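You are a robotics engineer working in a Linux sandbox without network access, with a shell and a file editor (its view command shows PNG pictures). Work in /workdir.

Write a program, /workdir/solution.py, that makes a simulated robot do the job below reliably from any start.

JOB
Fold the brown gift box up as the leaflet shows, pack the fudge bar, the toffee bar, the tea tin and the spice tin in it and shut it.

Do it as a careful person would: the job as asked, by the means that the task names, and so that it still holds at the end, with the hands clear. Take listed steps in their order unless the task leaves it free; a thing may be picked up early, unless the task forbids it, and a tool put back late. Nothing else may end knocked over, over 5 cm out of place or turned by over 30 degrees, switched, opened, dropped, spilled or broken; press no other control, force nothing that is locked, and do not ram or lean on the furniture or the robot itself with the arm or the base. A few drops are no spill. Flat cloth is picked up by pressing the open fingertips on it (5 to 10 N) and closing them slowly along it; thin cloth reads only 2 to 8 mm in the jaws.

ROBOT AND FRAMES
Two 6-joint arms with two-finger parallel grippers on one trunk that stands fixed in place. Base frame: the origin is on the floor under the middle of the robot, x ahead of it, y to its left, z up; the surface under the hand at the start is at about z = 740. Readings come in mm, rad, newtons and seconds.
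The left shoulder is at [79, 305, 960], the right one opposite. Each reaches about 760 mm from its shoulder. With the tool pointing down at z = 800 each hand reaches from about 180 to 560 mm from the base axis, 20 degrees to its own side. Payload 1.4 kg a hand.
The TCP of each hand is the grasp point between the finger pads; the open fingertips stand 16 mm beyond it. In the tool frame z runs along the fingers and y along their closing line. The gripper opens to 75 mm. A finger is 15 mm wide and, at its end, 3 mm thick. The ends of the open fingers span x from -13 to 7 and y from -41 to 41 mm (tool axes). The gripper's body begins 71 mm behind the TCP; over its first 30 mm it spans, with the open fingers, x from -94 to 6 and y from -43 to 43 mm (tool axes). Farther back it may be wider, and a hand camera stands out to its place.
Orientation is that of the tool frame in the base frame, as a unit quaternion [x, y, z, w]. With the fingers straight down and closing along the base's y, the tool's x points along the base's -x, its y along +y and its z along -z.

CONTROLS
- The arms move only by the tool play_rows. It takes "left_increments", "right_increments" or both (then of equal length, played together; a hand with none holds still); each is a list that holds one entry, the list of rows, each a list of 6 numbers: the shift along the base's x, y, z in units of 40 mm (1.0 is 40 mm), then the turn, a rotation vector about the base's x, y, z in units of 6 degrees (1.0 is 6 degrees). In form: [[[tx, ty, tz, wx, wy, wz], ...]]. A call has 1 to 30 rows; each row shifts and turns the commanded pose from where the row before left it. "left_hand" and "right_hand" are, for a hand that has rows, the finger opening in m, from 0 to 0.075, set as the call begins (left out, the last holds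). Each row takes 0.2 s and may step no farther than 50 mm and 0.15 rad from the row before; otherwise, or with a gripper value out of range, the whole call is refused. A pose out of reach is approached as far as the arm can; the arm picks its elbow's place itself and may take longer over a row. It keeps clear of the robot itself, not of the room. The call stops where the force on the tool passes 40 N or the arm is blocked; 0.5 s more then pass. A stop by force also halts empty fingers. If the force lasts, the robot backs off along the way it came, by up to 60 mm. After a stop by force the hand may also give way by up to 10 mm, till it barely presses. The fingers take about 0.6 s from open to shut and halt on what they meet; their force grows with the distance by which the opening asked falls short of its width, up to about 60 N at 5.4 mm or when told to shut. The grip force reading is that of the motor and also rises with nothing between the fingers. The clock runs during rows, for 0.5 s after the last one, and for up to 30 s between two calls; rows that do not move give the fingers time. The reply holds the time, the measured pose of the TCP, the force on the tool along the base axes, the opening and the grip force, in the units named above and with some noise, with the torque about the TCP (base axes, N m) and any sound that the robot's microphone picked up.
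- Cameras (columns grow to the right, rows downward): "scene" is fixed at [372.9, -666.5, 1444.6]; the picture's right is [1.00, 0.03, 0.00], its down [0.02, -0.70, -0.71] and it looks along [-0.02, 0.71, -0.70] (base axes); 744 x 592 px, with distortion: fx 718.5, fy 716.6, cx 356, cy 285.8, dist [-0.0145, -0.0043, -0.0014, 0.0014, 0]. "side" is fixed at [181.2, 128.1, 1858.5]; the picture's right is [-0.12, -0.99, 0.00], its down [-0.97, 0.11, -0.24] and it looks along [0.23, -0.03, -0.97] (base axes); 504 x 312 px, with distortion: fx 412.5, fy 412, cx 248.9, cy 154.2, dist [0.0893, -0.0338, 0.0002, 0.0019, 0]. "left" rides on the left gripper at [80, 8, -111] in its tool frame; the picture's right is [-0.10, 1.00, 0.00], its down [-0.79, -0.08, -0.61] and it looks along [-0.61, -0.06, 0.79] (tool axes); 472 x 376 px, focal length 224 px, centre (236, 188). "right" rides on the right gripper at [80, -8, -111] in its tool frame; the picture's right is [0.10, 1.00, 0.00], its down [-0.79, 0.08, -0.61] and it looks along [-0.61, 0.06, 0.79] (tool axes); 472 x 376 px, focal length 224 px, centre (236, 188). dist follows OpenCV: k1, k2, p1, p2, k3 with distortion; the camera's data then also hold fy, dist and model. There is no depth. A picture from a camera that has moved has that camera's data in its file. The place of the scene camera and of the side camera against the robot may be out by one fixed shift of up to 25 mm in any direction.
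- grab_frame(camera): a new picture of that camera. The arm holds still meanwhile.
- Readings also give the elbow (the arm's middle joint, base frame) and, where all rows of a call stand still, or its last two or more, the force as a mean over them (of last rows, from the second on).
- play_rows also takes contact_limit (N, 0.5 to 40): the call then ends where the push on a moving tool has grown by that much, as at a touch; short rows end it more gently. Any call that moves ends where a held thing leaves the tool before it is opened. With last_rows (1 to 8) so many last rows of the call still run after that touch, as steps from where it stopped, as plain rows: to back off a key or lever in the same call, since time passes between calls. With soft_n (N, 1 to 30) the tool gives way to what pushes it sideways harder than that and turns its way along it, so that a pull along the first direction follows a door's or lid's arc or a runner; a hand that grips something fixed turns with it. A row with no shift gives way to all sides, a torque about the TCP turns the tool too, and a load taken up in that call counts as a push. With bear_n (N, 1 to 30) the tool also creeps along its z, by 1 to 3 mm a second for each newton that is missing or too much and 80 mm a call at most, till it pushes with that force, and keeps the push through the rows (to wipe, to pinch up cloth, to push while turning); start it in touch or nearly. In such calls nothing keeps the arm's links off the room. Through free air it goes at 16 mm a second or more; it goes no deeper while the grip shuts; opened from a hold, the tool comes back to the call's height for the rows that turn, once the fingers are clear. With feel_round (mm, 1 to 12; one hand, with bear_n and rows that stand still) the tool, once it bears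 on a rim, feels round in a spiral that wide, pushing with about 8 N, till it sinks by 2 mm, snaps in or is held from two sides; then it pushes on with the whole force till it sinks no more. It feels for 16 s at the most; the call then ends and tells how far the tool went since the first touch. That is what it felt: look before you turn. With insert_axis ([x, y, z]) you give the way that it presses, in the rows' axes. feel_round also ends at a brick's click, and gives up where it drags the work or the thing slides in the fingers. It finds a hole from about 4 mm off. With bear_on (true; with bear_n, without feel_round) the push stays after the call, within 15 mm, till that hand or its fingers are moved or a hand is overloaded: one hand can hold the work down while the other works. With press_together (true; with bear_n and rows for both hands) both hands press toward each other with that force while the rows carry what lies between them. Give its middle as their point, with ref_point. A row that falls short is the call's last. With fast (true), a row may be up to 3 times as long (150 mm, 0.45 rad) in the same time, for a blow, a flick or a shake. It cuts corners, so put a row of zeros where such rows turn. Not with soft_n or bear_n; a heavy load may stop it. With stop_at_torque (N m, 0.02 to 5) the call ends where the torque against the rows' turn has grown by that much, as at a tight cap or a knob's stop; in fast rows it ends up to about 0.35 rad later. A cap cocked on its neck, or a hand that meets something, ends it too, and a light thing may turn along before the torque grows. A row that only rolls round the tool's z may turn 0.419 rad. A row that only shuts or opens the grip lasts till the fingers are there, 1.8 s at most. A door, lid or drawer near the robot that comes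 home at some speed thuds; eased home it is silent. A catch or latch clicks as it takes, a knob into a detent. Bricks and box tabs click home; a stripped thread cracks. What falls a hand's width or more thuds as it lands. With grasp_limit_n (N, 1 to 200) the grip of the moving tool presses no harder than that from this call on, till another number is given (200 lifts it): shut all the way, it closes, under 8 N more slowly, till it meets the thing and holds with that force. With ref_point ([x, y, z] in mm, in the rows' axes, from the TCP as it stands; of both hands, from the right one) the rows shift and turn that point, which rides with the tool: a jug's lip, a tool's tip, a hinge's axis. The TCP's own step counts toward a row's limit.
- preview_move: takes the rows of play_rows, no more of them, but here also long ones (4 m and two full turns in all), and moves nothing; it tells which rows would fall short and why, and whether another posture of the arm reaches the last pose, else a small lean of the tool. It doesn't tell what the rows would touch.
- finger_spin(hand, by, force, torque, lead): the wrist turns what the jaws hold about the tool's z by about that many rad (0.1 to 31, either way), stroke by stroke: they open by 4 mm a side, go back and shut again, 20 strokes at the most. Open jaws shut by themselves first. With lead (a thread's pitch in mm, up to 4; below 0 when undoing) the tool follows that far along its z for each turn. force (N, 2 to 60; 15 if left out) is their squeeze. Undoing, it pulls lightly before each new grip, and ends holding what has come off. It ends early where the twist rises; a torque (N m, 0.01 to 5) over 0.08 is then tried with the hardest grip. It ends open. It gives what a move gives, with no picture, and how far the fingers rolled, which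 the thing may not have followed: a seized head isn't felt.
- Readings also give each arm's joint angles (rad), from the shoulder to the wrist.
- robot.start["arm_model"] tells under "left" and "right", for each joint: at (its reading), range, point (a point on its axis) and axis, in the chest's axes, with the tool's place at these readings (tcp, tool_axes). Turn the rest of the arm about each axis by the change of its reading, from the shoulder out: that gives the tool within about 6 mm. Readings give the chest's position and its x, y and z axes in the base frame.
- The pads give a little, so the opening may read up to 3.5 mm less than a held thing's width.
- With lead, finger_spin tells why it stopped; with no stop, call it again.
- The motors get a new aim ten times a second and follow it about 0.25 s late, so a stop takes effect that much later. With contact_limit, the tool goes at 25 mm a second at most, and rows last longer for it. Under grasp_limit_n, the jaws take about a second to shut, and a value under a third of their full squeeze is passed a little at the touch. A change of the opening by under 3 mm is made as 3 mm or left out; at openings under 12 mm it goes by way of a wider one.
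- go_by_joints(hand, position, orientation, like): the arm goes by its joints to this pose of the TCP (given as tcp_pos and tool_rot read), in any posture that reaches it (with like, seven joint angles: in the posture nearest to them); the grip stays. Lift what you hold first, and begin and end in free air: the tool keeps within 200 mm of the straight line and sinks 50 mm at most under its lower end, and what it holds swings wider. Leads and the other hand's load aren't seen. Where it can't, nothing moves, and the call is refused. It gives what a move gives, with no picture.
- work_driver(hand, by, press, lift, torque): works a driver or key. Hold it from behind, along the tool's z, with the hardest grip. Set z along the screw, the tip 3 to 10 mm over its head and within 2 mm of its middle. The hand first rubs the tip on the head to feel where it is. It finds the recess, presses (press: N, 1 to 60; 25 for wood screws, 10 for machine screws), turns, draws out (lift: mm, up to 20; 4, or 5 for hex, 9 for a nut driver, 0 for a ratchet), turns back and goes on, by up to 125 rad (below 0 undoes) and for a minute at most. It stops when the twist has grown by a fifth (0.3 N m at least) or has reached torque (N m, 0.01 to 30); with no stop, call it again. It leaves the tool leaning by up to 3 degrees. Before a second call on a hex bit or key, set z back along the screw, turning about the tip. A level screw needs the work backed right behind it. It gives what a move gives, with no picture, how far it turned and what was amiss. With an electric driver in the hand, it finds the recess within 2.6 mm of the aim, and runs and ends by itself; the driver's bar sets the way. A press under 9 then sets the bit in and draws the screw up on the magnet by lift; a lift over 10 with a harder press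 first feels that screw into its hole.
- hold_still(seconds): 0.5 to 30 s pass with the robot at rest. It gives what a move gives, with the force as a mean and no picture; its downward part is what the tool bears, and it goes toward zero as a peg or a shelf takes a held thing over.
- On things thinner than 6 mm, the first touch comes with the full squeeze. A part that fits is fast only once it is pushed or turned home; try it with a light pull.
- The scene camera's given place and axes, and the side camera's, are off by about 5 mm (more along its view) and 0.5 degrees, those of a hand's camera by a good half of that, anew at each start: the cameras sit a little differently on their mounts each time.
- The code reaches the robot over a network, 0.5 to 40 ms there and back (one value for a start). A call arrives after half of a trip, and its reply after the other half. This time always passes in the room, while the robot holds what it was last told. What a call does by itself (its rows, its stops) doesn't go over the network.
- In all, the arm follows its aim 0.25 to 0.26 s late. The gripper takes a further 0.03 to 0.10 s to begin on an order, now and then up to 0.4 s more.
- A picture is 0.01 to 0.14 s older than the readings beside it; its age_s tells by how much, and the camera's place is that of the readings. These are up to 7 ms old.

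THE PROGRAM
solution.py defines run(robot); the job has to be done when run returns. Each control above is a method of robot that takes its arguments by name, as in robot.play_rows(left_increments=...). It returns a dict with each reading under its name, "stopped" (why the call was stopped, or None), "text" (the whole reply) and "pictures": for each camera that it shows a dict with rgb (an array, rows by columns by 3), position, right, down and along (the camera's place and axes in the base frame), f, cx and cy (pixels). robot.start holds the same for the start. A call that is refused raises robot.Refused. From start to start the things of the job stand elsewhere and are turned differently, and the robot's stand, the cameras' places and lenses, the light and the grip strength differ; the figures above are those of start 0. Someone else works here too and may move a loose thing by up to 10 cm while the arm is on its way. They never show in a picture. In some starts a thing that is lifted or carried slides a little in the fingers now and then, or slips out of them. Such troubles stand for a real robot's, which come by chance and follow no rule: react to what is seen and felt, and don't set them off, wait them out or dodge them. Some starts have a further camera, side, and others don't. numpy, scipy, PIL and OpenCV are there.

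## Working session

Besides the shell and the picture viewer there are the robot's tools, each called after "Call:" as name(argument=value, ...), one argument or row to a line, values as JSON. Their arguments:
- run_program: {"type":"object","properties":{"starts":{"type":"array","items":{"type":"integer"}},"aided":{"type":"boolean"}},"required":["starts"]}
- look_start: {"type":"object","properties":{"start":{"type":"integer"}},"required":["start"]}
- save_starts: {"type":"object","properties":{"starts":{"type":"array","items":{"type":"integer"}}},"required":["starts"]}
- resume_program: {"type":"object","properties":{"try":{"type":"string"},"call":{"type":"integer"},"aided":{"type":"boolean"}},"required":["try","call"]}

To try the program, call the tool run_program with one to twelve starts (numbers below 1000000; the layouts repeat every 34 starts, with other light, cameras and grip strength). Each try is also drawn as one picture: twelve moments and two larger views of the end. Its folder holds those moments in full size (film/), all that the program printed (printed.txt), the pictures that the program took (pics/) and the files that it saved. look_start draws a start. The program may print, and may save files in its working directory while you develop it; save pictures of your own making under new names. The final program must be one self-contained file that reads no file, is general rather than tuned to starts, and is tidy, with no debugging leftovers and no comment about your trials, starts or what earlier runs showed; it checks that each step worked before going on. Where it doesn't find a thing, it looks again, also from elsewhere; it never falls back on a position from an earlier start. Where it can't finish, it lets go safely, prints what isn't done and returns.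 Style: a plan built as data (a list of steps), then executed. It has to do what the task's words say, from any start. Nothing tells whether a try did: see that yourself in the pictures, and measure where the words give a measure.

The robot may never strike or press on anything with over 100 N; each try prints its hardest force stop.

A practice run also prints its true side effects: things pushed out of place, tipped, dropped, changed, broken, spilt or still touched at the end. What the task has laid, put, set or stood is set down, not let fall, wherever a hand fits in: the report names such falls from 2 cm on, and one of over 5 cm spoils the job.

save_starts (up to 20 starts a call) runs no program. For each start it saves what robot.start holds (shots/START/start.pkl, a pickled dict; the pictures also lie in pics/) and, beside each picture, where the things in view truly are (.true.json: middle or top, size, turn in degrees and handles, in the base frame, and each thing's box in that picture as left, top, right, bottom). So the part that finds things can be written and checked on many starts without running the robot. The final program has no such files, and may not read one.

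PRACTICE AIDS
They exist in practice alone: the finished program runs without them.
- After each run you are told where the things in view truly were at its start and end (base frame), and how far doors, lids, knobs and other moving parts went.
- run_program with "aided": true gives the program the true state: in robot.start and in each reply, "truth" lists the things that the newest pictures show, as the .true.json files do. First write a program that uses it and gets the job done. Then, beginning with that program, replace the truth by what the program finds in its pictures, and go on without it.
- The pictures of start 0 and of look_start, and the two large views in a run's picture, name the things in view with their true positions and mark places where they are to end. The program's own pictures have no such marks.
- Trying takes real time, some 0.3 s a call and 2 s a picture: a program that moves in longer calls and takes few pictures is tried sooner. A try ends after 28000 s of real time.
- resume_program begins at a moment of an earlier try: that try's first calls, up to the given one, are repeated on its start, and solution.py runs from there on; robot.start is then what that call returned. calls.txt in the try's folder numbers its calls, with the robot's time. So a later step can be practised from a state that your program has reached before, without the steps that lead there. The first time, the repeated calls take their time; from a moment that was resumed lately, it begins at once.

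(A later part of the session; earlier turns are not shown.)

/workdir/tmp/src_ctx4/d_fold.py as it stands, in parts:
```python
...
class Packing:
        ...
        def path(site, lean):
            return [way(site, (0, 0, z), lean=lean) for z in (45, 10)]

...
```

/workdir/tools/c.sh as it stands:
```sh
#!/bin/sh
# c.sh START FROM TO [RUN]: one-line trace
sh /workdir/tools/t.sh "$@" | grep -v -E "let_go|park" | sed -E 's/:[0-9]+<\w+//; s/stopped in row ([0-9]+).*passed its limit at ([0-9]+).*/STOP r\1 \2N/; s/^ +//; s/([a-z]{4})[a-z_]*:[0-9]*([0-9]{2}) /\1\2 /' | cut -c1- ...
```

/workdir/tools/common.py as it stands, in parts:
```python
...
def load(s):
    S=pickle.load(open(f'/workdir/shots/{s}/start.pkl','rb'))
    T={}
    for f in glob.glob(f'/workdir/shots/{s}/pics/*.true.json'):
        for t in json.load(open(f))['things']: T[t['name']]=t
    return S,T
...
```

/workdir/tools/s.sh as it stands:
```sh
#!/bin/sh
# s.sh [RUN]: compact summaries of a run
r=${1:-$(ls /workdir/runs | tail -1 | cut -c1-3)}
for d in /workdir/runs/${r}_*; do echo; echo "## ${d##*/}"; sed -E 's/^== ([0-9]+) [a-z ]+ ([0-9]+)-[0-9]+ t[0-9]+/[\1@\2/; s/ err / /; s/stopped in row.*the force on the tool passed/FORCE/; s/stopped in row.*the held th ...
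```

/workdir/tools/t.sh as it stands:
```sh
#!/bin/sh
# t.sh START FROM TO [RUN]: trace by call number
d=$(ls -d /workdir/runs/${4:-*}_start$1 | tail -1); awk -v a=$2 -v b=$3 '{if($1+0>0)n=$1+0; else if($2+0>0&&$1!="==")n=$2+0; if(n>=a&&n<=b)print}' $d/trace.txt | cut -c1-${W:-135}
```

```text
truly, at the start (base frame, mm): brown gift box middle [469.0, -20.0, 741.0], turned 148.0 degrees; fudge bar middle [361.0, 397.0, 751.0], turned 120.0 degrees; brown gift box inside top [468.0, -22.0, 743.0], turned 148.0 degrees; toffee bar middle [453.0, -414.0, 751.0], turned 139.0 degrees; tea tin middle [483.0, 259.0, 751.0], turned -129.0 degrees; spice tin middle [586.0, -231.0, 751.0], turned 81.0 degrees; brown gift box lid middle [361.0, -194.0, 741.0], turned to 0.0 degrees (shut 90.0, open 0.0); brown gift box right lid wing middle [275.0, -144.0, 741.0], turned to 0.0 degrees (shut 90.0, open 0.0); brown gift box right side middle [376.0, 38.0, 741.0], turned to -0.0 degrees (shut 90.0, open 0.0); brown gift box lid flap middle [311.0, -274.0, 741.0], turned to 0.0 degrees (shut 90.0, open 0.0); brown gift box back wall middle [414.0, -109.0, 741.0], turned to -0.0 degrees (shut 90.0, open 0.0); brown gift box right front ear middle [432.0, 127.0, 741.0], turned to -0.0 degrees (shut 90.0, open 0.0); brown gift box left lid wing middle [443.0, -249.0, 741.0], turned to 0.0 degrees (shut 90.0, open 0.0); brown gift box right back ear middle [321.0, -51.0, 741.0], turned to 0.0 degrees (shut 90.0, open 0.0); brown gift box left back ear middle [507.0, -167.0, 741.0], turned to 0.0 degrees (shut 90.0, open 0.0); brown gift box front wall middle [524.0, 69.0, 741.0], turned to -0.0 degrees (shut 90.0, open 0.0)
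truly, at the end (base frame, mm): brown gift box middle [384.0, 30.0, 741.0], turned -180.0 degrees; fudge bar middle [345.0, 60.0, 754.0], turned 91.0 degrees; brown gift box inside top [384.0, 28.0, 743.0], turned -180.0 degrees; toffee bar middle [415.0, -1.0, 754.0], turned -90.0 degrees; tea tin middle [417.0, 67.0, 754.0], turned 147.0 degrees; spice tin middle [343.0, -7.0, 754.0], turned 168.0 degrees; brown gift box wall top middle [383.0, 106.0, 793.0], turned to 89.3 degrees (shut 90.0, open 0.0); brown gift box right front ear middle [328.0, 105.0, 767.0], turned to 89.6 degrees (shut 90.0, open 0.0); brown gift box front wall middle [383.0, 109.0, 767.0], turned to 89.4 degrees (shut 90.0, open 0.0); brown gift box lid flap middle [383.0, 98.0, 775.0], turned to 88.4 degrees (shut 90.0, open 0.0); brown gift box inner wall middle [383.0, 102.0, 767.0], turned to 89.9 degrees (shut 90.0, open 0.0); brown gift box left front ear middle [438.0, 106.0, 767.0], turned to 89.6 degrees (shut 90.0, open 0.0); brown gift box right back ear middle [328.0, -47.0, 767.0], turned to 89.4 degrees (shut 90.0, open 0.0); brown gift box back wall middle [384.0, -50.0, 767.0], turned to 87.4 degrees (shut 90.0, open 0.0); brown gift box lid middle [384.0, 23.0, 794.0], turned to 91.1 degrees (shut 90.0, open 0.0); brown gift box right lid wing middle [305.0, 26.0, 775.0], turned to 92.2 degrees (shut 90.0, open 0.0)
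truly, parts that move: brown gift box lid turns from 90 (shut) to 0 (open) degrees: 0 at the start, -1.6 to 92.1 on the way, 91.1 at the end; brown gift box right lid wing turns from 90 (shut) to 0 (open) degrees: 0 at the start, 0 to 172 on the way, 92.2 at the end; brown gift box right side turns from 90 (shut) to 0 (open) degrees: -0 at the start, -0 to 160.2 on the way, 89.5 at the end; brown gift box lid flap turns from 90 (shut) to 0 (open) degrees: 0 at the start, 0 to 144.7 on the way, 88.4 at the end; brown gift box back wall turns from 90 (shut) to 0 (open) degrees: -0 at the start, -1.7 to 90.5 on the way, 87.4 at the end; brown gift box right front ear turns from 90 (shut) to 0 (open) degrees: -0 at the start, -75.4 to 170.3 on the way, 89.6 at the end; brown gift box left lid wing turns from 90 (shut) to 0 (open) degrees: 0 at the start, 0 to 172 on the way, 93.5 at the end; brown gift box right back ear turns from 90 (shut) to 0 (open) degrees: 0 at the start, -75.4 to 169.8 on the way, 89.4 at the end

start 122: the program ran to its end; ended at 839 s after 563 calls; force stops 0; side effects: none; picture: runs/054_start122/film.png
truly, at the start (base frame, mm): brown gift box middle [459.0, 28.0, 741.0], turned 48.0 degrees; fudge bar middle [487.0, 278.0, 751.0], turned -177.0 degrees; brown gift box inside top [458.0, 29.0, 743.0], turned 48.0 degrees; toffee bar middle [346.0, -325.0, 751.0], turned -19.0 degrees; tea tin middle [353.0, 413.0, 751.0], turned -144.0 degrees; spice tin middle [557.0, -270.0, 751.0], turned 8.0 degrees; brown gift box lid middle [306.0, 164.0, 741.0], turned to -0.0 degrees (shut 90.0, open 0.0); brown gift box left lid wing middle [238.0, 92.0, 741.0], turned to 0.0 degrees (shut 90.0, open 0.0); brown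 gift box back wall middle [381.0, 98.0, 741.0], turned to -0.0 degrees (shut 90.0, open 0.0); brown gift box left back ear middle [308.0, 15.0, 741.0], turned to 0.0 degrees (shut 90.0, open 0.0); brown gift box lid flap middle [235.0, 227.0, 741.0], turned to 0.0 degrees (shut 90.0, open 0.0); brown gift box right lid wing middle [370.0, 240.0, 741.0], turned to 0.0 degrees (shut 90.0, open 0.0); brown gift box right back ear middle [454.0, 179.0, 741.0], turned to 0.0 degrees (shut 90.0, open 0.0); brown gift box left side middle [386.0, -54.0, 741.0], turned to -0.0 degrees (shut 90.0, open 0.0); brown gift box left front ear middle [465.0, -124.0, 741.0], turned to -0.0 degrees (shut 90.0, open 0.0); brown gift box right side middle [532.0, 110.0, 741.0], turned to -0.0 degrees (shut 90.0, open 0.0)
truly, at the end (base frame, mm): brown gift box middle [384.0, -31.0, 741.0], turned 0.0 degrees; fudge bar middle [419.0, 1.0, 754.0], turned 90.0 degrees; brown gift box inside top [384.0, -30.0, 743.0], turned 0.0 degrees; toffee bar middle [346.0, -63.0, 754.0], turned 90.0 degrees; tea tin middle [346.0, 7.0, 754.0], turned 100.0 degrees; spice tin middle [418.0, -68.0, 754.0], turned 95.0 degrees; brown gift box wall top middle [384.0, -107.0, 793.0], turned to 89.3 degrees (shut 90.0, open 0.0); brown gift box left front ear middle [329.0, -107.0, 767.0], turned to 89.6 degrees (shut 90.0, open 0.0); brown gift box front wall middle [384.0, -111.0, 767.0], turned to 89.4 degrees (shut 90.0, open 0.0); brown gift box inner wall middle [384.0, -104.0, 767.0], turned to 89.9 degrees (shut 90.0, open 0.0); brown gift box lid flap middle [384.0, -99.0, 772.0], turned to 87.4 degrees (shut 90.0, open 0.0); brown gift box right front ear middle [439.0, -107.0, 767.0],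 turned to 89.6 degrees (shut 90.0, open 0.0); brown gift box left back ear middle [329.0, 45.0, 767.0], turned to 89.5 degrees (shut 90.0, open 0.0); brown gift box back wall middle [384.0, 49.0, 767.0], turned to 87.5 degrees (shut 90.0, open 0.0); brown gift box lid middle [384.0, -24.0, 793.0], turned to 92.2 degrees (shut 90.0, open 0.0); brown gift box left lid wing middle [305.0, -27.0, 773.0], turned to 93.0 degrees (shut 90.0, open 0.0)
truly, parts that move: brown gift box lid turns from 90 (shut) to 0 (open) degrees: -0 at the start, -1 to 92.2 on the way, 92.2 at the end; brown gift box left lid wing turns from 90 (shut) to 0 (open) degrees: 0 at the start, 0 to 172 on the way, 93 at the end; brown gift box back wall turns from 90 (shut) to 0 (open) degrees: -0 at the start, -1.7 to 90.5 on the way, 87.5 at the end; brown gift box left back ear turns from 90 (shut) to 0 (open) degrees: 0 at the start, -77.5 to 171.8 on the way, 89.5 at the end; brown gift box lid flap turns from 90 (shut) to 0 (open) degrees: 0 at the start, 0 to 128.1 on the way, 87.4 at the end; brown gift box right lid wing turns from 90 (shut) to 0 (open) degrees: 0 at the start, 0 to 172 on the way, 93.9 at the end; brown gift box right back ear turns from 90 (shut) to 0 (open) degrees: 0 at the start, -74.8 to 160.8 on the way, 89.4 at the end; brown gift box left side turns from 90 (shut) to 0 (open) degrees: -0 at the start, -0 to 160.9 on the way, 90.1 at the end

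start 124: the program ran to its end; ended at 896 s after 599 calls; force stops 0; side effects: none; picture: runs/054_start124/film.png
truly, at the start (base frame, mm): brown gift box middle [440.0, 135.0, 741.0], turned -6.0 degrees; fudge bar middle [446.0, 559.0, 751.0], turned 51.0 degrees; brown gift box inside top [440.0, 136.0, 743.0], turned -6.0 degrees; toffee bar middle [464.0, -282.0, 751.0], turned 106.0 degrees; tea tin middle [564.0, 519.0, 751.0], turned 170.0 degrees; spice tin middle [589.0, -371.0, 751.0], turned 139.0 degrees; brown gift box left lid wing middle [363.0, 352.0, 741.0], turned to 0.0 degrees (shut 90.0, open 0.0); brown gift box lid flap middle [472.0, 432.0, 741.0], turned to 0.0 degrees (shut 90.0, open 0.0); brown gift box left back ear middle [342.0, 250.0, 741.0], turned to 0.0 degrees (shut 90.0, open 0.0); brown gift box lid middle [462.0, 338.0, 741.0], turned to 0.0 degrees (shut 90.0, open 0.0); brown gift box back wall middle [451.0, 239.0, 741.0], turned to -0.0 degrees (shut 90.0, open 0.0); brown gift box inner wall middle [422.0, -27.0, 741.0], turned to -0.0 degrees (shut 90.0, open 0.0)
truly, at the end (base frame, mm): brown gift box middle [384.0, -29.0, 741.0], turned 0.0 degrees; fudge bar middle [414.0, 1.0, 754.0], turned -90.0 degrees; brown gift box inside top [384.0, -27.0, 743.0], turned 0.0 degrees; toffee bar middle [345.0, -61.0, 754.0], turned -89.0 degrees; tea tin middle [344.0, 12.0, 754.0], turned 58.0 degrees; spice tin middle [418.0, -67.0, 754.0], turned -123.0 degrees; brown gift box wall top middle [384.0, -105.0, 793.0], turned to 89.6 degrees (shut 90.0, open 0.0); brown gift box left front ear middle [329.0, -105.0, 767.0], turned to 89.6 degrees (shut 90.0, open 0.0); brown gift box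 front wall middle [384.0, -108.0, 767.0], turned to 89.4 degrees (shut 90.0, open 0.0); brown gift box lid flap middle [384.0, -97.0, 774.0], turned to 87.9 degrees (shut 90.0, open 0.0); brown gift box inner wall middle [384.0, -101.0, 767.0], turned to 89.6 degrees (shut 90.0, open 0.0); brown gift box right front ear middle [439.0, -105.0, 767.0], turned to 89.6 degrees (shut 90.0, open 0.0); brown gift box left back ear middle [328.0, 47.0, 767.0], turned to 89.4 degrees (shut 90.0, open 0.0); brown gift box back wall middle [384.0, 51.0, 767.0], turned to 87.5 degrees (shut 90.0, open 0.0); brown gift box lid middle [384.0, -22.0, 794.0], turned to 91.6 degrees (shut 90.0, open 0.0); brown gift box left lid wing middle [305.0, -26.0, 774.0], turned to 93.4 degrees (shut 90.0, open 0.0)
truly, parts that move: brown gift box left lid wing turns from 90 (shut) to 0 (open) degrees: 0 at the start, 0 to 172 on the way, 93.4 at the end; brown gift box lid flap turns from 90 (shut) to 0 (open) degrees: 0 at the start, 0 to 134.7 on the way, 87.9 at the end; brown gift box left back ear turns from 90 (shut) to 0 (open) degrees: 0 at the start, -75.7 to 171.7 on the way, 89.4 at the end; brown gift box lid turns from 90 (shut) to 0 (open) degrees: 0 at the start, -1.1 to 92.1 on the way, 91.6 at the end; brown gift box back wall turns from 90 (shut) to 0 (open) degrees: -0 at the start, -1.8 to 90.5 on the way, 87.5 at the end; brown gift box inner wall turns from 90 (shut) to 0 (open) degrees: -0 at the start, -0.1 to 116.4 on the way, 89.6 at the end; brown gift box left side turns from 90 (shut) to 0 (open) degrees: -0 at the start, -0 to 160.4 on the way, 89.5 at the end; brown gift box right lid wing turns from 90 (shut) to 0 (open) degrees: 0 at the start, 0 to 172 on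 the way, 95.8 at the end

start 126: the program ran to its end; ended at 919 s after 592 calls; force stops 1, the hardest at 46 N; side effects: none; picture: runs/054_start126/film.png
truly, at the start (base frame, mm): brown gift box middle [443.0, -66.0, 741.0], turned -18.0 degrees; fudge bar middle [248.0, 272.0, 751.0], turned -61.0 degrees; brown gift box inside top [443.0, -64.0, 743.0], turned -18.0 degrees; toffee bar middle [227.0, 3.0, 751.0], turned -20.0 degrees; tea tin middle [239.0, 129.0, 751.0], turned 6.0 degrees; spice tin middle [407.0, -312.0, 751.0], turned 38.0 degrees; brown gift box inner wall middle [394.0, -220.0, 741.0], turned to -0.0 degrees (shut 90.0, open 0.0); brown gift box left back ear middle [370.0, 67.0, 741.0], turned to 0.0 degrees (shut 90.0, open 0.0); brown gift box wall top middle [402.0, -193.0, 741.0], turned to -0.0 degrees (shut 90.0, open 0.0); brown gift box left front ear middle [307.0, -133.0, 741.0], turned to -0.0 degrees (shut 90.0, open 0.0); brown gift box front wall middle [411.0, -166.0, 741.0], turned to -0.0 degrees (shut 90.0, open 0.0); brown gift box left lid wing middle [411.0, 162.0, 741.0], turned to 0.0 degrees (shut 90.0, open 0.0); brown gift box left side middle [338.0, -33.0, 741.0], turned to -0.0 degrees (shut 90.0, open 0.0); brown gift box back wall middle [474.0, 34.0, 741.0], turned to -0.0 degrees (shut 90.0, open 0.0); brown gift box right front ear middle [515.0, -199.0, 741.0], turned to -0.0 degrees (shut 90.0, open 0.0); brown gift box lid middle [504.0, 129.0, 741.0], turned to 0.0 degrees (shut 90.0, open 0.0)
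truly, at the end (base frame, mm): brown gift box middle [385.0, -32.0, 741.0], turned 0.0 degrees; fudge bar middle [345.0, -59.0, 754.0], turned -90.0 degrees; brown gift box inside top [385.0, -30.0, 743.0], turned 0.0 degrees; toffee bar middle [419.0, 3.0, 754.0], turned 90.0 degrees; tea tin middle [347.0, 8.0, 754.0], turned -65.0 degrees; spice tin middle [420.0, -67.0, 754.0], turned 131.0 degrees; brown gift box wall top middle [385.0, -108.0, 793.0], turned to 89.5 degrees (shut 90.0, open 0.0); brown gift box left front ear middle [330.0, -108.0, 767.0], turned to 89.6 degrees (shut 90.0, open 0.0); brown gift box front wall middle [385.0, -111.0, 767.0], turned to 89.4 degrees (shut 90.0, open 0.0); brown gift box lid flap middle [385.0, -99.0, 774.0], turned to 87.9 degrees (shut 90.0, open 0.0); brown gift box inner wall middle [385.0, -104.0, 767.0], turned to 89.7 degrees (shut 90.0, open 0.0); brown gift box right front ear middle [440.0, -108.0, 767.0], turned to 89.6 degrees (shut 90.0, open 0.0); brown gift box left back ear middle [329.0, 44.0, 767.0], turned to 89.5 degrees (shut 90.0, open 0.0); brown gift box back wall middle [385.0, 49.0, 767.0], turned to 87.5 degrees (shut 90.0, open 0.0); brown gift box lid middle [385.0, -25.0, 794.0], turned to 91.6 degrees (shut 90.0, open 0.0); brown gift box left lid wing middle [306.0, -28.0, 774.0], turned to 93.0 degrees (shut 90.0, open 0.0)
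truly, parts that move: brown gift box inner wall turns from 90 (shut) to 0 (open) degrees: -0 at the start, -0 to 114.8 on the way, 89.7 at the end; brown gift box left back ear turns from 90 (shut) to 0 (open) degrees: 0 at the start, -77.6 to 171.8 on the way, 89.5 at the end; brown gift box wall top turns from 90 (shut) to 0 (open) degrees: -0 at the start, -0 to 98 on the way, 89.5 at the end; brown gift box left front ear turns from 90 (shut) to 0 (open) degrees: -0 at the start, -77.7 to 169.7 on the way, 89.6 at the end; brown gift box front wall turns from 90 (shut) to 0 (open) degrees: -0 at the start, -0 to 90.5 on the way, 89.4 at the end; brown gift box left lid wing turns from 90 (shut) to 0 (open) degrees: 0 at the start, 0 to 172 on the way, 93 at the end; brown gift box left side turns from 90 (shut) to 0 (open) degrees: -0 at the start, -0 to 160.9 on the way, 90 at the end; brown gift box back wall turns from 90 (shut) to 0 (open) degrees: -0 at the start, -1.9 to 90.5 on the way, 87.5 at the end

start 127: the program ran to its end; ended at 840 s after 552 calls; force stops 0; side effects: none; picture: runs/054_start127/film.png
truly, at the start (base frame, mm): brown gift box middle [471.0, -63.0, 741.0], turned 176.0 degrees; fudge bar middle [666.0, 297.0, 751.0], turned -76.0 degrees; brown gift box inside top [471.0, -65.0, 743.0], turned 176.0 degrees; toffee bar middle [664.0, -343.0, 751.0], turned -43.0 degrees; tea tin middle [347.0, 211.0, 751.0], turned 9.0 degrees; spice tin middle [379.0, -465.0, 751.0], turned -28.0 degrees; brown gift box right lid wing middle [357.0, -263.0, 741.0], turned to 0.0 degrees (shut 90.0, open 0.0); brown gift box right front ear middle [370.0, 50.0, 741.0], turned to -0.0 degrees (shut 90.0, open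 0.0); brown gift box right back ear middle [354.0, -159.0, 741.0], turned to 0.0 degrees (shut 90.0, open 0.0); brown gift box lid middle [456.0, -267.0, 741.0], turned to 0.0 degrees (shut 90.0, open 0.0); brown gift box back wall middle [463.0, -168.0, 741.0], turned to -0.0 degrees (shut 90.0, open 0.0); brown gift box inner wall middle [483.0, 98.0, 741.0], turned to -0.0 degrees (shut 90.0, open 0.0); brown gift box wall top middle [481.0, 70.0, 741.0], turned to -0.0 degrees (shut 90.0, open 0.0); brown gift box right side middle [362.0, -55.0, 741.0], turned to -0.0 degrees (shut 90.0, open 0.0); brown gift box front wall middle [479.0, 41.0, 741.0], turned to -0.0 degrees (shut 90.0, open 0.0); brown gift box lid flap middle [449.0, -362.0, 741.0], turned to 0.0 degrees (shut 90.0, open 0.0)
truly, at the end (base frame, mm): brown gift box middle [383.0, 30.0, 741.0], turned 180.0 degrees; fudge bar middle [347.0, 61.0, 754.0], turned 91.0 degrees; brown gift box inside top [383.0, 28.0, 743.0], turned 180.0 degrees; toffee bar middle [416.0, -3.0, 754.0], turned 90.0 degrees; tea tin middle [419.0, 70.0, 754.0], turned -77.0 degrees; spice tin middle [343.0, -10.0, 754.0], turned 87.0 degrees; brown gift box wall top middle [383.0, 106.0, 793.0], turned to 89.8 degrees (shut 90.0, open 0.0); brown gift box right front ear middle [328.0, 106.0, 767.0], turned to 89.6 degrees (shut 90.0, open 0.0); brown gift box front wall middle [383.0, 109.0, 767.0], turned to 89.4 degrees (shut 90.0, open 0.0); brown gift box inner wall middle [383.0, 102.0, 767.0], turned to 89.4 degrees (shut 90.0, open 0.0); brown gift box lid flap middle [383.0, 98.0, 773.0], turned to 87.6 degrees (shut 90.0, open 0.0); brown gift box left front ear middle [438.0, 106.0, 767.0], turned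 to 89.6 degrees (shut 90.0, open 0.0); brown gift box right back ear middle [327.0, -46.0, 767.0], turned to 89.4 degrees (shut 90.0, open 0.0); brown gift box back wall middle [382.0, -50.0, 767.0], turned to 87.5 degrees (shut 90.0, open 0.0); brown gift box lid middle [383.0, 23.0, 793.0], turned to 92.1 degrees (shut 90.0, open 0.0); brown gift box right lid wing middle [304.0, 27.0, 773.0], turned to 92.1 degrees (shut 90.0, open 0.0)
truly, parts that move: brown gift box right lid wing turns from 90 (shut) to 0 (open) degrees: 0 at the start, 0 to 172 on the way, 92.1 at the end; brown gift box right front ear turns from 90 (shut) to 0 (open) degrees: -0 at the start, -65.4 to 170.6 on the way, 89.6 at the end; brown gift box right back ear turns from 90 (shut) to 0 (open) degrees: 0 at the start, -65.3 to 167.5 on the way, 89.4 at the end; brown gift box lid turns from 90 (shut) to 0 (open) degrees: 0 at the start, -2.5 to 93.3 on the way, 92.1 at the end; brown gift box back wall turns from 90 (shut) to 0 (open) degrees: -0 at the start, -1.7 to 90.5 on the way, 87.5 at the end; brown gift box inner wall turns from 90 (shut) to 0 (open) degrees: -0 at the start, -0 to 110.3 on the way, 89.4 at the end; brown gift box wall top turns from 90 (shut) to 0 (open) degrees: -0 at the start, -0 to 98 on the way, 89.8 at the end; brown gift box right side turns from 90 (shut) to 0 (open) degrees: -0 at the start, -0 to 157.9 on the way, 89.7 at the end

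start 129: the program ran to its end; ended at 949 s after 625 calls; force stops 1, the hardest at 40 N; side effects: none; picture: runs/054_start129/film.png
truly, at the start (base frame, mm): brown gift box middle [421.0, -4.0, 741.0], turned -18.0 degrees; fudge bar middle [394.0, 432.0, 751.0], turned -156.0 degrees; brown gift box inside top [422.0, -3.0, 743.0], turned -18.0 degrees; toffee bar middle [358.0, -247.0, 751.0], turned -109.0 degrees; tea tin middle [482.0, 534.0, 751.0], turned -177.0 degrees; spice tin middle [613.0, -233.0, 751.0], turned -49.0 degrees; brown gift box left lid wing middle [392.0, 224.0, 741.0], turned to 0.0 degrees (shut 90.0, open 0.0); brown gift box left back ear middle [350.0, 129.0, 741.0], turned to 0.0 degrees (shut 90.0, open 0.0); brown gift box lid middle [485.0, 190.0, 741.0], turned to 0.0 degrees (shut 90.0, open 0.0); brown gift box back wall middle [454.0, 95.0, 741.0], turned to -0.0 degrees (shut 90.0, open 0.0); brown gift box left side middle [317.0, 30.0, 741.0], turned to -0.0 degrees (shut 90.0, open 0.0); brown gift box lid flap middle [515.0, 280.0, 741.0], turned to 0.0 degrees (shut 90.0, open 0.0); brown gift box right lid wing middle [580.0, 162.0, 741.0], turned to 0.0 degrees (shut 90.0, open 0.0); brown gift box right back ear middle [558.0, 60.0, 741.0], turned to 0.0 degrees (shut 90.0, open 0.0); brown gift box left front ear middle [284.0, -70.0, 741.0], turned to -0.0 degrees (shut 90.0, open 0.0); brown gift box right side middle [526.0, -39.0, 741.0], turned to -0.0 degrees (shut 90.0, open 0.0)
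truly, at the end (base frame, mm): brown gift box middle [387.0, -32.0, 741.0], turned 0.0 degrees; fudge bar middle [421.0, 1.0, 754.0], turned 89.0 degrees; brown gift box inside top [387.0, -30.0, 743.0], turned 0.0 degrees; toffee bar middle [351.0, -61.0, 754.0], turned -90.0 degrees; tea tin middle [349.0, 9.0, 754.0], turned 76.0 degrees; spice tin middle [423.0, -68.0, 754.0], turned 28.0 degrees; brown gift box wall top middle [387.0, -108.0, 793.0], turned to 89.3 degrees (shut 90.0, open 0.0); brown gift box left front ear middle [332.0, -108.0, 767.0], turned to 89.6 degrees (shut 90.0, open 0.0); brown gift box front wall middle [387.0, -111.0, 767.0], turned to 89.4 degrees (shut 90.0, open 0.0); brown gift box lid flap middle [387.0, -100.0, 774.0], turned to 88.0 degrees (shut 90.0, open 0.0); brown gift box inner wall middle [387.0, -104.0, 767.0], turned to 89.9 degrees (shut 90.0, open 0.0); brown gift box right front ear middle [442.0, -108.0, 767.0], turned to 89.6 degrees (shut 90.0, open 0.0); brown gift box left back ear middle [332.0, 44.0, 767.0], turned to 89.5 degrees (shut 90.0, open 0.0); brown gift box back wall middle [387.0, 48.0, 767.0], turned to 87.4 degrees (shut 90.0, open 0.0); brown gift box lid middle [387.0, -25.0, 794.0], turned to 91.6 degrees (shut 90.0, open 0.0); brown gift box left lid wing middle [308.0, -28.0, 774.0], turned to 91.5 degrees (shut 90.0, open 0.0)
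truly, parts that move: brown gift box left lid wing turns from 90 (shut) to 0 (open) degrees: 0 at the start, 0 to 172 on the way, 91.5 at the end; brown gift box left back ear turns from 90 (shut) to 0 (open) degrees: 0 at the start, -78.3 to 169.8 on the way, 89.5 at the end; brown gift box lid turns from 90 (shut) to 0 (open) degrees: 0 at the start, -1.9 to 92.1 on the way, 91.6 at the end; brown gift box back wall turns from 90 (shut) to 0 (open) degrees: -0 at the start, -1.9 to 90.5 on the way, 87.4 at the end; brown gift box left side turns from 90 (shut) to 0 (open) degrees: -0 at the start, -0 to 161.1 on the way, 90.5 at the end; brown gift box lid flap turns from 90 (shut) to 0 (open) degrees: 0 at the start, 0 to 134.4 on the way, 88 at the end; brown gift box right lid wing turns from 90 (shut) to 0 (open) degrees: 0 at the start, 0 to 172 on the way, 92.7 at the end; brown gift box right back ear turns from 90 (shut) to 0 (open) degrees: 0 at the start, -77.8 to 164.7 on the way, 89.4 at the end

start 132: the program ran to its end; ended at 899 s after 605 calls; force stops 0; side effects: none; picture: runs/054_start132/film.png
truly, at the start (base frame, mm): brown gift box middle [481.0, -158.0, 741.0], turned 25.0 degrees; fudge bar middle [454.0, 221.0, 751.0], turned -146.0 degrees; brown gift box inside top [481.0, -156.0, 743.0], turned 25.0 degrees; toffee bar middle [404.0, -383.0, 751.0], turned 66.0 degrees; tea tin middle [366.0, 258.0, 751.0], turned 105.0 degrees; spice tin middle [684.0, -438.0, 751.0], turned 112.0 degrees; brown gift box left lid wing middle [304.0, -11.0, 741.0], turned to 0.0 degrees (shut 90.0, open 0.0); brown gift box lid flap middle [355.0, 113.0, 741.0], turned to 0.0 degrees (shut 90.0, open 0.0); brown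 gift box lid middle [395.0, 27.0, 741.0], turned to 0.0 degrees (shut 90.0, open 0.0); brown gift box left back ear middle [338.0, -109.0, 741.0], turned to 0.0 degrees (shut 90.0, open 0.0); brown gift box back wall middle [437.0, -63.0, 741.0], turned to -0.0 degrees (shut 90.0, open 0.0); brown gift box right lid wing middle [484.0, 72.0, 741.0], turned to 0.0 degrees (shut 90.0, open 0.0); brown gift box left side middle [382.0, -204.0, 741.0], turned to -0.0 degrees (shut 90.0, open 0.0); brown gift box right back ear middle [537.0, -17.0, 741.0], turned to 0.0 degrees (shut 90.0, open 0.0); brown gift box left front ear middle [426.0, -299.0, 741.0], turned to -0.0 degrees (shut 90.0, open 0.0); brown gift box right side middle [581.0, -112.0, 741.0], turned to -0.0 degrees (shut 90.0, open 0.0)
truly, at the end (base frame, mm): brown gift box middle [388.0, -31.0, 741.0], turned -1.0 degrees; fudge bar middle [424.0, 1.0, 754.0], turned 89.0 degrees; brown gift box inside top [388.0, -29.0, 743.0], turned -1.0 degrees; toffee bar middle [351.0, -60.0, 754.0], turned 89.0 degrees; tea tin middle [352.0, 8.0, 754.0], turned 29.0 degrees; spice tin middle [424.0, -68.0, 754.0], turned -133.0 degrees; brown gift box wall top middle [387.0, -107.0, 793.0], turned to 85.8 degrees (shut 90.0, open 0.0); brown gift box left front ear middle [333.0, -105.0, 767.0], turned to 89.6 degrees (shut 90.0, open 0.0); brown gift box front wall middle [387.0, -110.0, 767.0], turned to 89.5 degrees (shut 90.0, open 0.0); brown gift box inner wall middle [387.0, -103.0, 768.0], turned to 93.4 degrees (shut 90.0, open 0.0); brown gift box lid flap middle [387.0, -98.0, 773.0], turned to 87.7 degrees (shut 90.0, open 0.0); brown gift box right front ear middle [442.0, -108.0, 767.0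], turned to 89.6 degrees (shut 90.0, open 0.0); brown gift box left back ear middle [335.0, 47.0, 767.0], turned to 89.5 degrees (shut 90.0, open 0.0); brown gift box back wall middle [390.0, 50.0, 767.0], turned to 87.5 degrees (shut 90.0, open 0.0); brown gift box lid middle [389.0, -23.0, 793.0], turned to 92.0 degrees (shut 90.0, open 0.0); brown gift box left lid wing middle [310.0, -25.0, 774.0], turned to 93.1 degrees (shut 90.0, open 0.0)
truly, parts that move: brown gift box left lid wing turns from 90 (shut) to 0 (open) degrees: 0 at the start, 0 to 172 on the way, 93.1 at the end; brown gift box lid flap turns from 90 (shut) to 0 (open) degrees: 0 at the start, 0 to 128.7 on the way, 87.7 at the end; brown gift box lid turns from 90 (shut) to 0 (open) degrees: 0 at the start, -1.2 to 92.1 on the way, 92 at the end; brown gift box left back ear turns from 90 (shut) to 0 (open) degrees: 0 at the start, -77.9 to 170.8 on the way, 89.5 at the end; brown gift box back wall turns from 90 (shut) to 0 (open) degrees: -0 at the start, -1.8 to 90.5 on the way, 87.5 at the end; brown gift box right lid wing turns from 90 (shut) to 0 (open) degrees: 0 at the start, 0 to 172 on the way, 94 at the end; brown gift box left side turns from 90 (shut) to 0 (open) degrees: -0 at the start, -0 to 161 on the way, 90.8 at the end; brown gift box right back ear turns from 90 (shut) to 0 (open) degrees: 0 at the start, -51.4 to 158.3 on the way, 89.4 at the end

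start 133: the program ran to its end; ended at 835 s after 543 calls; force stops 0; side effects: none; picture: runs/054_start133/film.png
truly, at the start (base frame, mm): brown gift box middle [443.0, -77.0, 741.0], turned -156.0 degrees; fudge bar middle [290.0, 290.0, 751.0], turned 106.0 degrees; brown gift box inside top [444.0, -79.0, 743.0], turned -156.0 degrees; toffee bar middle [432.0, -444.0, 751.0], turned -179.0 degrees; tea tin middle [267.0, 110.0, 751.0], turned -142.0 degrees; spice tin middle [526.0, -572.0, 751.0], turned -21.0 degrees; brown gift box right front ear middle [300.0, -26.0, 741.0], turned to -0.0 degrees (shut 90.0, open 0.0); brown gift box inner wall middle [377.0, 71.0, 741.0], turned to -0.0 degrees (shut 90.0, open 0.0); brown gift box wall top middle [389.0, 45.0, 741.0], turned to -0.0 degrees (shut 90.0, open 0.0); brown gift box front wall middle [401.0, 18.0, 741.0], turned to -0.0 degrees (shut 90.0, open 0.0); brown gift box right side middle [343.0, -122.0, 741.0], turned to -0.0 degrees (shut 90.0, open 0.0); brown gift box left front ear middle [501.0, 63.0, 741.0], turned to -0.0 degrees (shut 90.0, open 0.0); brown gift box right back ear middle [385.0, -217.0, 741.0], turned to 0.0 degrees (shut 90.0, open 0.0); brown gift box left side middle [543.0, -33.0, 741.0], turned to -0.0 degrees (shut 90.0, open 0.0); brown gift box back wall middle [485.0, -173.0, 741.0], turned to -0.0 degrees (shut 90.0, open 0.0); brown gift box right lid wing middle [436.0, -307.0, 741.0], turned to 0.0 degrees (shut 90.0, open 0.0)
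truly, at the end (base frame, mm): brown gift box middle [379.0, 27.0, 741.0], turned 179.0 degrees; fudge bar middle [343.0, 58.0, 754.0], turned 90.0 degrees; brown gift box inside top [379.0, 25.0, 743.0], turned 179.0 degrees; toffee bar middle [410.0, -5.0, 754.0], turned -91.0 degrees; tea tin middle [415.0, 62.0, 754.0], turned -180.0 degrees; spice tin middle [338.0, -11.0, 754.0], turned 97.0 degrees; brown gift box wall top middle [380.0, 103.0, 793.0], turned to 88.9 degrees (shut 90.0, open 0.0); brown gift box right front ear middle [325.0, 103.0, 767.0], turned to 89.6 degrees (shut 90.0, open 0.0); brown gift box front wall middle [380.0, 106.0, 767.0], turned to 89.4 degrees (shut 90.0, open 0.0); brown gift box inner wall middle [380.0, 99.0, 767.0], turned to 90.3 degrees (shut 90.0, open 0.0); brown gift box lid flap middle [380.0, 95.0, 773.0], turned to 87.8 degrees (shut 90.0, open 0.0); brown gift box left front ear middle [435.0, 102.0, 767.0], turned to 89.6 degrees (shut 90.0, open 0.0); brown gift box back wall middle [378.0, -53.0, 767.0], turned to 87.5 degrees (shut 90.0, open 0.0); brown gift box right back ear middle [323.0, -49.0, 767.0], turned to 89.4 degrees (shut 90.0, open 0.0); brown gift box lid middle [379.0, 20.0, 793.0], turned to 91.8 degrees (shut 90.0, open 0.0); brown gift box left back ear middle [434.0, -50.0, 767.0], turned to 89.5 degrees (shut 90.0, open 0.0)
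truly, parts that move: brown gift box right front ear turns from 90 (shut) to 0 (open) degrees: -0 at the start, -78.7 to 168.8 on the way, 89.6 at the end; brown gift box inner wall turns from 90 (shut) to 0 (open) degrees: -0 at the start, -0 to 108.7 on the way, 90.3 at the end; brown gift box wall top turns from 90 (shut) to 0 (open) degrees: -0 at the start, -0 to 97.9 on the way, 88.9 at the end; brown gift box front wall turns from 90 (shut) to 0 (open) degrees: -0 at the start, -0 to 90.5 on the way, 89.4 at the end; brown gift box right side turns from 90 (shut) to 0 (open) degrees: -0 at the start, -0 to 161.2 on the way, 89.6 at the end; brown gift box left front ear turns from 90 (shut) to 0 (open) degrees: -0 at the start, -78.8 to 165.8 on the way, 89.6 at the end; brown gift box right back ear turns from 90 (shut) to 0 (open) degrees: 0 at the start, -78.7 to 171.8 on the way, 89.4 at the end; brown gift box left side turns from 90 (shut) to 0 (open) degrees: -0 at the start, -0 to 161.2 on the way, 89.9 at the end

start 135: the program ran to its end; ended at 866 s after 567 calls; force stops 0; side effects: none; picture: runs/054_start135/film.png
truly, at the start (base frame, mm): brown gift box middle [447.0, -149.0, 741.0], turned 17.0 degrees; fudge bar middle [290.0, 205.0, 751.0], turned 177.0 degrees; brown gift box inside top [447.0, -147.0, 743.0], turned 17.0 degrees; toffee bar middle [212.0, -143.0, 751.0], turned 128.0 degrees; tea tin middle [267.0, 280.0, 751.0], turned -176.0 degrees; spice tin middle [227.0, -434.0, 751.0], turned -93.0 degrees; brown gift box left lid wing middle [293.0, 22.0, 741.0], turned to 0.0 degrees (shut 90.0, open 0.0); brown gift box lid flap middle [362.0, 138.0, 741.0], turned to 0.0 degrees (shut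 90.0, open 0.0); brown gift box lid middle [389.0, 47.0, 741.0], turned to 0.0 degrees (shut 90.0, open 0.0); brown gift box left back ear middle [313.0, -80.0, 741.0], turned to 0.0 degrees (shut 90.0, open 0.0); brown gift box back wall middle [418.0, -49.0, 741.0], turned to -0.0 degrees (shut 90.0, open 0.0); brown gift box left front ear middle [372.0, -281.0, 741.0], turned to -0.0 degrees (shut 90.0, open 0.0); brown gift box left side middle [342.0, -180.0, 741.0], turned to -0.0 degrees (shut 90.0, open 0.0); brown gift box right lid wing middle [483.0, 78.0, 741.0], turned to 0.0 degrees (shut 90.0, open 0.0); brown gift box front wall middle [477.0, -250.0, 741.0], turned to -0.0 degrees (shut 90.0, open 0.0); brown gift box wall top middle [485.0, -277.0, 741.0], turned to -0.0 degrees (shut 90.0, open 0.0)
truly, at the end (base frame, mm): brown gift box middle [384.0, -30.0, 741.0], turned 0.0 degrees; fudge bar middle [416.0, 4.0, 754.0], turned 90.0 degrees; brown gift box inside top [384.0, -28.0, 743.0], turned 0.0 degrees; toffee bar middle [347.0, -60.0, 754.0], turned -90.0 degrees; tea tin middle [346.0, 10.0, 754.0], turned 141.0 degrees; spice tin middle [418.0, -63.0, 754.0], turned 44.0 degrees; brown gift box wall top middle [384.0, -106.0, 793.0], turned to 89.1 degrees (shut 90.0, open 0.0); brown gift box left front ear middle [329.0, -106.0, 767.0], turned to 89.6 degrees (shut 90.0, open 0.0); brown gift box front wall middle [384.0, -110.0, 767.0], turned to 89.4 degrees (shut 90.0, open 0.0); brown gift box lid flap middle [384.0, -98.0, 774.0], turned to 87.9 degrees (shut 90.0, open 0.0); brown gift box inner wall middle [384.0, -102.0, 767.0], turned to 90.0 degrees (shut 90.0, open 0.0); brown gift box right front ear middle [439.0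, -106.0, 767.0], turned to 89.6 degrees (shut 90.0, open 0.0); brown gift box left back ear middle [329.0, 46.0, 767.0], turned to 89.5 degrees (shut 90.0, open 0.0); brown gift box back wall middle [384.0, 50.0, 767.0], turned to 87.5 degrees (shut 90.0, open 0.0); brown gift box lid middle [384.0, -23.0, 794.0], turned to 91.7 degrees (shut 90.0, open 0.0); brown gift box left lid wing middle [306.0, -26.0, 774.0], turned to 93.3 degrees (shut 90.0, open 0.0)
truly, parts that move: brown gift box left lid wing turns from 90 (shut) to 0 (open) degrees: 0 at the start, 0 to 172 on the way, 93.3 at the end; brown gift box lid flap turns from 90 (shut) to 0 (open) degrees: 0 at the start, 0 to 134.1 on the way, 87.9 at the end; brown gift box lid turns from 90 (shut) to 0 (open) degrees: 0 at the start, -2.4 to 92.1 on the way, 91.7 at the end; brown gift box left back ear turns from 90 (shut) to 0 (open) degrees: 0 at the start, -76.8 to 171.8 on the way, 89.5 at the end; brown gift box back wall turns from 90 (shut) to 0 (open) degrees: -0 at the start, -1.9 to 90.5 on the way, 87.5 at the end; brown gift box left front ear turns from 90 (shut) to 0 (open) degrees: -0 at the start, -76.9 to 169.7 on the way, 89.6 at the end; brown gift box left side turns from 90 (shut) to 0 (open) degrees: -0 at the start, -0 to 160.6 on the way, 90 at the end; brown gift box right lid wing turns from 90 (shut) to 0 (open) degrees: 0 at the start, 0 to 172 on the way, 92.2 at the end
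```

```bash
cd /workdir; cat > tools/q.sh <<'E'
W=${W:-75} sh tools/s.sh $1 | sed 's/|\[[0-9]*@[0-9]*\( [a-zA-Z]*:[0-9]*\)*//g;s/gauge [-0-9,]* mirror [^|]*//' | tr '\n' ' ' | sed 's/## [0-9]*_start/\n/g' | cut -c1-${L:-700}
E
sh tools/q.sh 054; echo
grep "^== 19" runs/054_start118/sum.txt; sh tools/c.sh 118 585 646 054 | sed 's/ F[-0-9,]* / /g' | tr '|' '\n' | grep -v "over\|park\|let_" | tr '\n' '|' | cut -c1-2600
```

```text
 
114 |100 stroke:872 l e-13,13,13 F2,-1,0 w50 ns:50 FORCE its limit at 40 N (the |112 pinch:899 l e31,-19,36 F1,0,1 w2 B:(493,39,-40,0) ns:72 FORCE its limit|!! 114 fold the near side up: the left hand was held up|!! 529 pack the toffee bar: the toffee bar is not between the fingers|!! 540 pack the toffee bar: the toffee bar cannot be reached|!! 550 pack the toffee bar: the toffee bar cannot be reached|!! 560 pack the toffee bar: the toffee bar cannot be reached| 
118 |145 stroke:872 r e22,3,11 F1,2,0 w55 fs:8 FORCE its limit at 40 N (the read|look 189 gauge:994 4,0,0 fs 22/35|look 447 gauge:994 -1,2,-1 flap 18/26|!! 552 pack the tea tin: the tea tin is not between the fingers|look 580 is_shut:1254 1,9,0 BW 32/32 lid -1/-0|look 588 swing_li:1219 1,22,0 lid 61/39|look 603 is_shut:1254 0,1,-1 BW 50/70 lid 37/39|!! 603 shut the lid: the lid does not stay shut|look 617 is_shut:1254 0,0,-1 BW 50/70 lid 37/39|DONE iw:87| 
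120 |DONE| 
121 |79 stroke:872 r e-14,5,11 F1,1,0 w54 ns:10 FORCE its limit at 40 N (the rea|146 stroke:872 l e22,-8,9 F2,-1,2 w56 B:(386,96,-1,0) fs:8 FORCE its limit |look 440 gauge:994 -1,0,0 flap 8/73|look 454 gauge:994 -1,0,0 flap 3/74|look 473 gauge:994 -1,0,0 flap 1/76|look 491 gauge:994 0,0,0 flap 2/76|look 509 gauge:994 -1,-1,1 flap -0/77|DONE fw:94| 
122 |look 103 gauge:994 -3,-1,0 ns 19/26|DONE fw:94| 
124 |look 153 gauge:994 4,1,0 fs 18/26|look 593 is_shut:1254 1,1,0 BW 90/88 lid 84/92|DONE nw:93 fw:96| 
126 |120 stroke:872 r e-11,1,11 F-8,-3,3 w53 B:(452,-64,-16,0) ns:31 FORCE its l|look 563 is_shut:1254 1,0,-1 BW 26/32 lid 13/-0|DONE fw:94| 
127 |DONE fw:94| 
129 |90 stroke:872 l e-19,13,12 F1,-1,0 w55 ns:10 FORCE its limit at 40 N (the r|look 96 gauge:994 3,-8,0 ns 8/10|371 fold_pan:1018 l e-24,2,0 F1,0,2 w0 B:(402,-101,-2,0) nw:45 LEFT the too|!! 373 fold the near wing: the left hand was held up|!! 556 pack the fudge bar: the fudge bar is not between the fingers|DONE| 
132 |DONE wt:86 iw:93 nw:93 fw:94| 
133 |look 101 gauge:994 0,-1,0 ns 20/28|DONE fw:93| 
135 |DONE nw:93| 

== 19 pack tea tin 547-574 t889
585 swin16 r e0,-1,-1 w0 B:(385,-32,0,0) lid:34 fud:(415,2,754,0) tof:(346,-58,754,0) tea:(345,5,754,0|586 swin17 l e-2,4,-2 w70 B:(386,-40,0,0) lid:39 fud:(416,-5,754,0) tof:(346,-66,754,0) tea:(346,-1,754|look 588 swin19 err 1,22,0 lid 61/39 VISION|589 tuck36 r e-3,-13,2 w37 flap:110|590 tuck37 r e-1,3,8 w37 lid:33 flap:148|591 tuck38 r e2,3,5 w37 BW:86 lid:44 flap:140|592 tuck39 l e-2,11,9 w70 BW:90 lid:41|593 tuck40 r e-3,-6,-8 w37 B:(387,-44,1,0) flap:107 fud:(417,-9,754,0) tof:(347,-69,754,0) tea:(347,-|594 tuck41 l e-1,8,17 w71 |595 tuck42 r e-3,-13,-11 w0 lid:55 flap:121|596 tuck43 r e0,-29,-24 w0 BW:86 lid:78 flap:110|597 tuck44 r e-3,-18,-19 w0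 BW:90 lid:59 flap:136|598 tuck45 l e-5,0,0 w70 BW:70 lid:50 flap:81 fw:89|look 603 is_shut54 err 0,1,-1 BW 50/70 lid 37/39 VISION|!! 603 shut the lid: the lid does not stay shut|spot 610|look 613 inspect err 1,-1,-1|look 617 is_shut54 err 0,0,-1 BW 50/70 lid 37/39 VISION|618 swin10 r e-1,-1,-2 w0 BW:48 nbe:87 fbe:87|619 swin11 r e-2,0,3 w0 |620 swin12 l e1,-3,0 w70 |621 swin15 l e0,-4,1 w70 BW:82 lid:60 fbe:93|622 swin16 r e2,-1,2 w0 fbe:89|623 swin17 l e0,0,-4 w70 BW:85 lid:73|look 625 swin19 err 2,2,-2 lid 67/73|626 tuck36 r e2,-2,-2 w37 |627 tuck37 r e0,4,-1 w37 flap:115|628 tuck38 r e2,9,-1 w37 lid:82 flap:108 fud:(418,-6,754,0) tea:(348,-2,754,0)|629 tuck39 l e-2,6,-3 w70 BW:90 nbe:90|630 tuck40 r e-1,1,-2 w37 lid:94 flap:86|631 tuck41 l e-1,7,-3 w71 |632 tuck42 r e-1,-1,-2 w0 |633 tuck43 r e-2,-5,-7 w0 |634 tuck44 r e-1,0,2 w0 |635 tuck45 l e-3,1,-2 w70 BW:87 lid:88 flap:90|look 640 is_shut54 err 1,0,-1 BW 90/87 lid 86/88|== 20 shut lid 575-640 t1010 BW:87 lid:88 flap90 nbe:89 fw:89 fbe:89|DONE iw:87|||
```

```bash
cd /workdir && grep -n " fw:\| nw:" runs/054_start118/trace.txt | tail -9 | sed 's/ F[-0-9,]* / /;s/^[0-9]*://' | cut -c1-100; sh tools/c.sh 118 580 584 054 | cut -c1-420; sh tools/c.sh 121 429 440 054 | sed 's/ F[-0-9,]* / /g;s/ stro[0-9]* [lr]//g'; sh tools/c.sh 129 86 93 054;  sh tools/c.sh 114 96 112 054 | sed 's/ F[-0-9,]* / /g'
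```

```text
478 press_ov:1056 l e0,1,0 w0 fw:94
483 press_ov:1048 l e-1,2,-3 w0 nw:137
484 press_ov:1052 l e0,2,-4 w0 nw:149
485 press_ov:1052 l e1,1,-5 w0 nw:166
486 press_ov:1052 l e1,0,-1 w0 nw:172
488 press_ov:1056 l e0,1,0 w0 nw:94
== 14 square wings 463-494 t741 nw:94 fw:93
598 tuck_fla:1245 l e-5,0,0 w70 BW:70 lid:50 flap:81 fw:89
== 20 shut lid 575-640 t1010 BW:87 lid:88 flap:90 nbe:89 fw:89 fbe:89
look 580 is_shut54 err 1,9,0 BW 32/32 lid -1/-0 VISION|581 swin10 r e0,2,0 F1,0,2 w0 |582 swin11 r e-1,0,-2 F-2,1,13 w0 |583 swin12 l e0,2,-1 F0,0,2 w70 |584 swin15 l e-2,8,-9 F-1,4,5 w70 BW:90 lid:38 nbe:90 fbe:90|

429 pry:876 r e-2,-1,0 w75 |430 e-1,-1,2 w74 |431 e-2,0,3 w65 |432 e-3,-1,3 w62 flap:40|433 e-4,-1,4 w58 flap:55|434 e-5,4,0 w37 flap:92|435 e-6,3,0 w12 flap:145|436 e-5,-5,6 w69 flap:73|437 pry:880 r e-3,-4,1 w75 |438 gaug93 r e-5,1,0 w75 |look 440 gaug94 err -1,0,0 flap 8/73 VISION|

86 stro67 l e-4,0,2 F0,0,22 w75 |87 stro68 l e-2,1,1 F-5,2,26 w63 |88 stro72 l e-8,4,2 F-7,2,24 w61 ns:14|89 stro72 l e-10,6,4 F-7,4,23 w60 ns:25|90 stro72 l e-19,13,12 F1,-1,0 w55 ns:10 STOP r3 40N|93 pry:880 l e-1,2,1 F4,-4,-1 w75 B:(421,-6,-18,0)|

96 stro67 l e-2,0,-2 w74 |97 stro68 l e1,-3,1 w63 |98 stro72 l e-4,2,2 w60 ns:32|99 stro72 l e-7,4,2 w56 ns:43|100 stro72 l e-13,13,13 w50 ns:50 STOP r3 40N|103 pry:880 l e-3,3,1 w75 B:(474,50,-39,0) ns:22|104 gaug93 l e-2,0,-7 w75 |look 106 gaug94 err 3,-4,0 ns 18/22|107 approach l e-4,2,-4 w75 |look 109 approach err 0,0,0|110 pinc97 l e-1,0,1 w75 |111 pinc98 l e-4,1,-2 w75 |112 pinc99 l e31,-19,36 w2 B:(493,39,-40,0) ns:72 STOP r2 40N|
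```

```bash
cd /workdir && export OMP_NUM_THREADS=1 && cat > tmp/sd.py <<'E'
import sys,pickle,glob;sys.path[:0]=['/workdir/tools','/workdir']
from core import *
for r in sorted(glob.glob('/workdir/runs/05[034]_*')):
    L=pickle.load(open(r+'/log.pkl','rb'))['log']
    a=[e['tangles'] for e in L if 'tbox' in e and e['who'].startswith('is_shut')][:1];b=[e['tangles'] for e in L if 'tbox' in e and e['who'].startswith('swing')][:1]
    if b:print(r.split('start')[1],*['%.1f'%a[0][k] for k in('near side','far side','near wing','far wing')],'>',*['%.0f'%b[0][k] for k in('near side','far side','near back ear','far back ear','lid')],end=' | ')
E
python tmp/sd.py; echo; for f in runs/054_*/trace.txt; do grep " pinch:899" $f | awk '{printf "%s ",$4}' | sed 's/e[-0-9]*,[-0-9]*,-\?[0-9] //g'; echo -n "| "; done; echo; grep -h "swing_li:1215" runs/054_*/trace.txt | sed 's/.* \(e[-0-9,]*\) .*\(lid:[0-9]*\).*/\1 \2/' | tr '\n' '|'
```

```text
e31,-19,36 e17,-16,24 e-30,2,36 e12,1,22 e-15,-1,26 e-2,25,29 | e27,-3,35 e-29,-2,33 e26,-4,26 e-16,4,27 e-2,-21,30 | e35,12,35 e-22,1,30 e25,3,27 e-25,-5,30 e-2,21,28 | e21,-11,36 e-30,4,37 e25,2,27 e-31,-3,30 | e13,7,34 e-30,-2,37 e24,-5,26 e-17,3,27 e1,-25,31 | e32,-6,31 e-19,-2,29 e22,-4,24 e-23,3,32 e0,-25,30 | e21,-9,26 e-33,-3,36 e24,-3,26 e-23,2,30 e1,-19,25 | e16,-1,31 e-33,4,38 e29,0,32 e-26,0,31 e-2,27,33 | e30,-9,37 e-14,1,34 e29,-2,30 e-26,3,32 e-1,-25,31 | e38,15,34 e-28,-4,37 e28,-6,28 e-11,3,31 e4,-20,29 | e26,13,27 e-16,0,35 e26,3,27 e-23,-3,27 e-1,22,26 | e38,7,36 e-25,-2,33 e29,-1,29 e-15,3,23 e0,-22,26 | 
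e-2,8,-9 lid:38|e0,-4,1 lid:60|e-2,-1,-6 lid:48|e-2,-1,-6 lid:50|e-2,3,-4 lid:49|e-2,3,-5 lid:49|e-1,3,-6 lid:48|e0,-3,-6 lid:48|e0,6,-6 lid:45|e0,4,-4 lid:49|e-6,-1,-4 lid:48|e-3,2,-3 lid:46|
```

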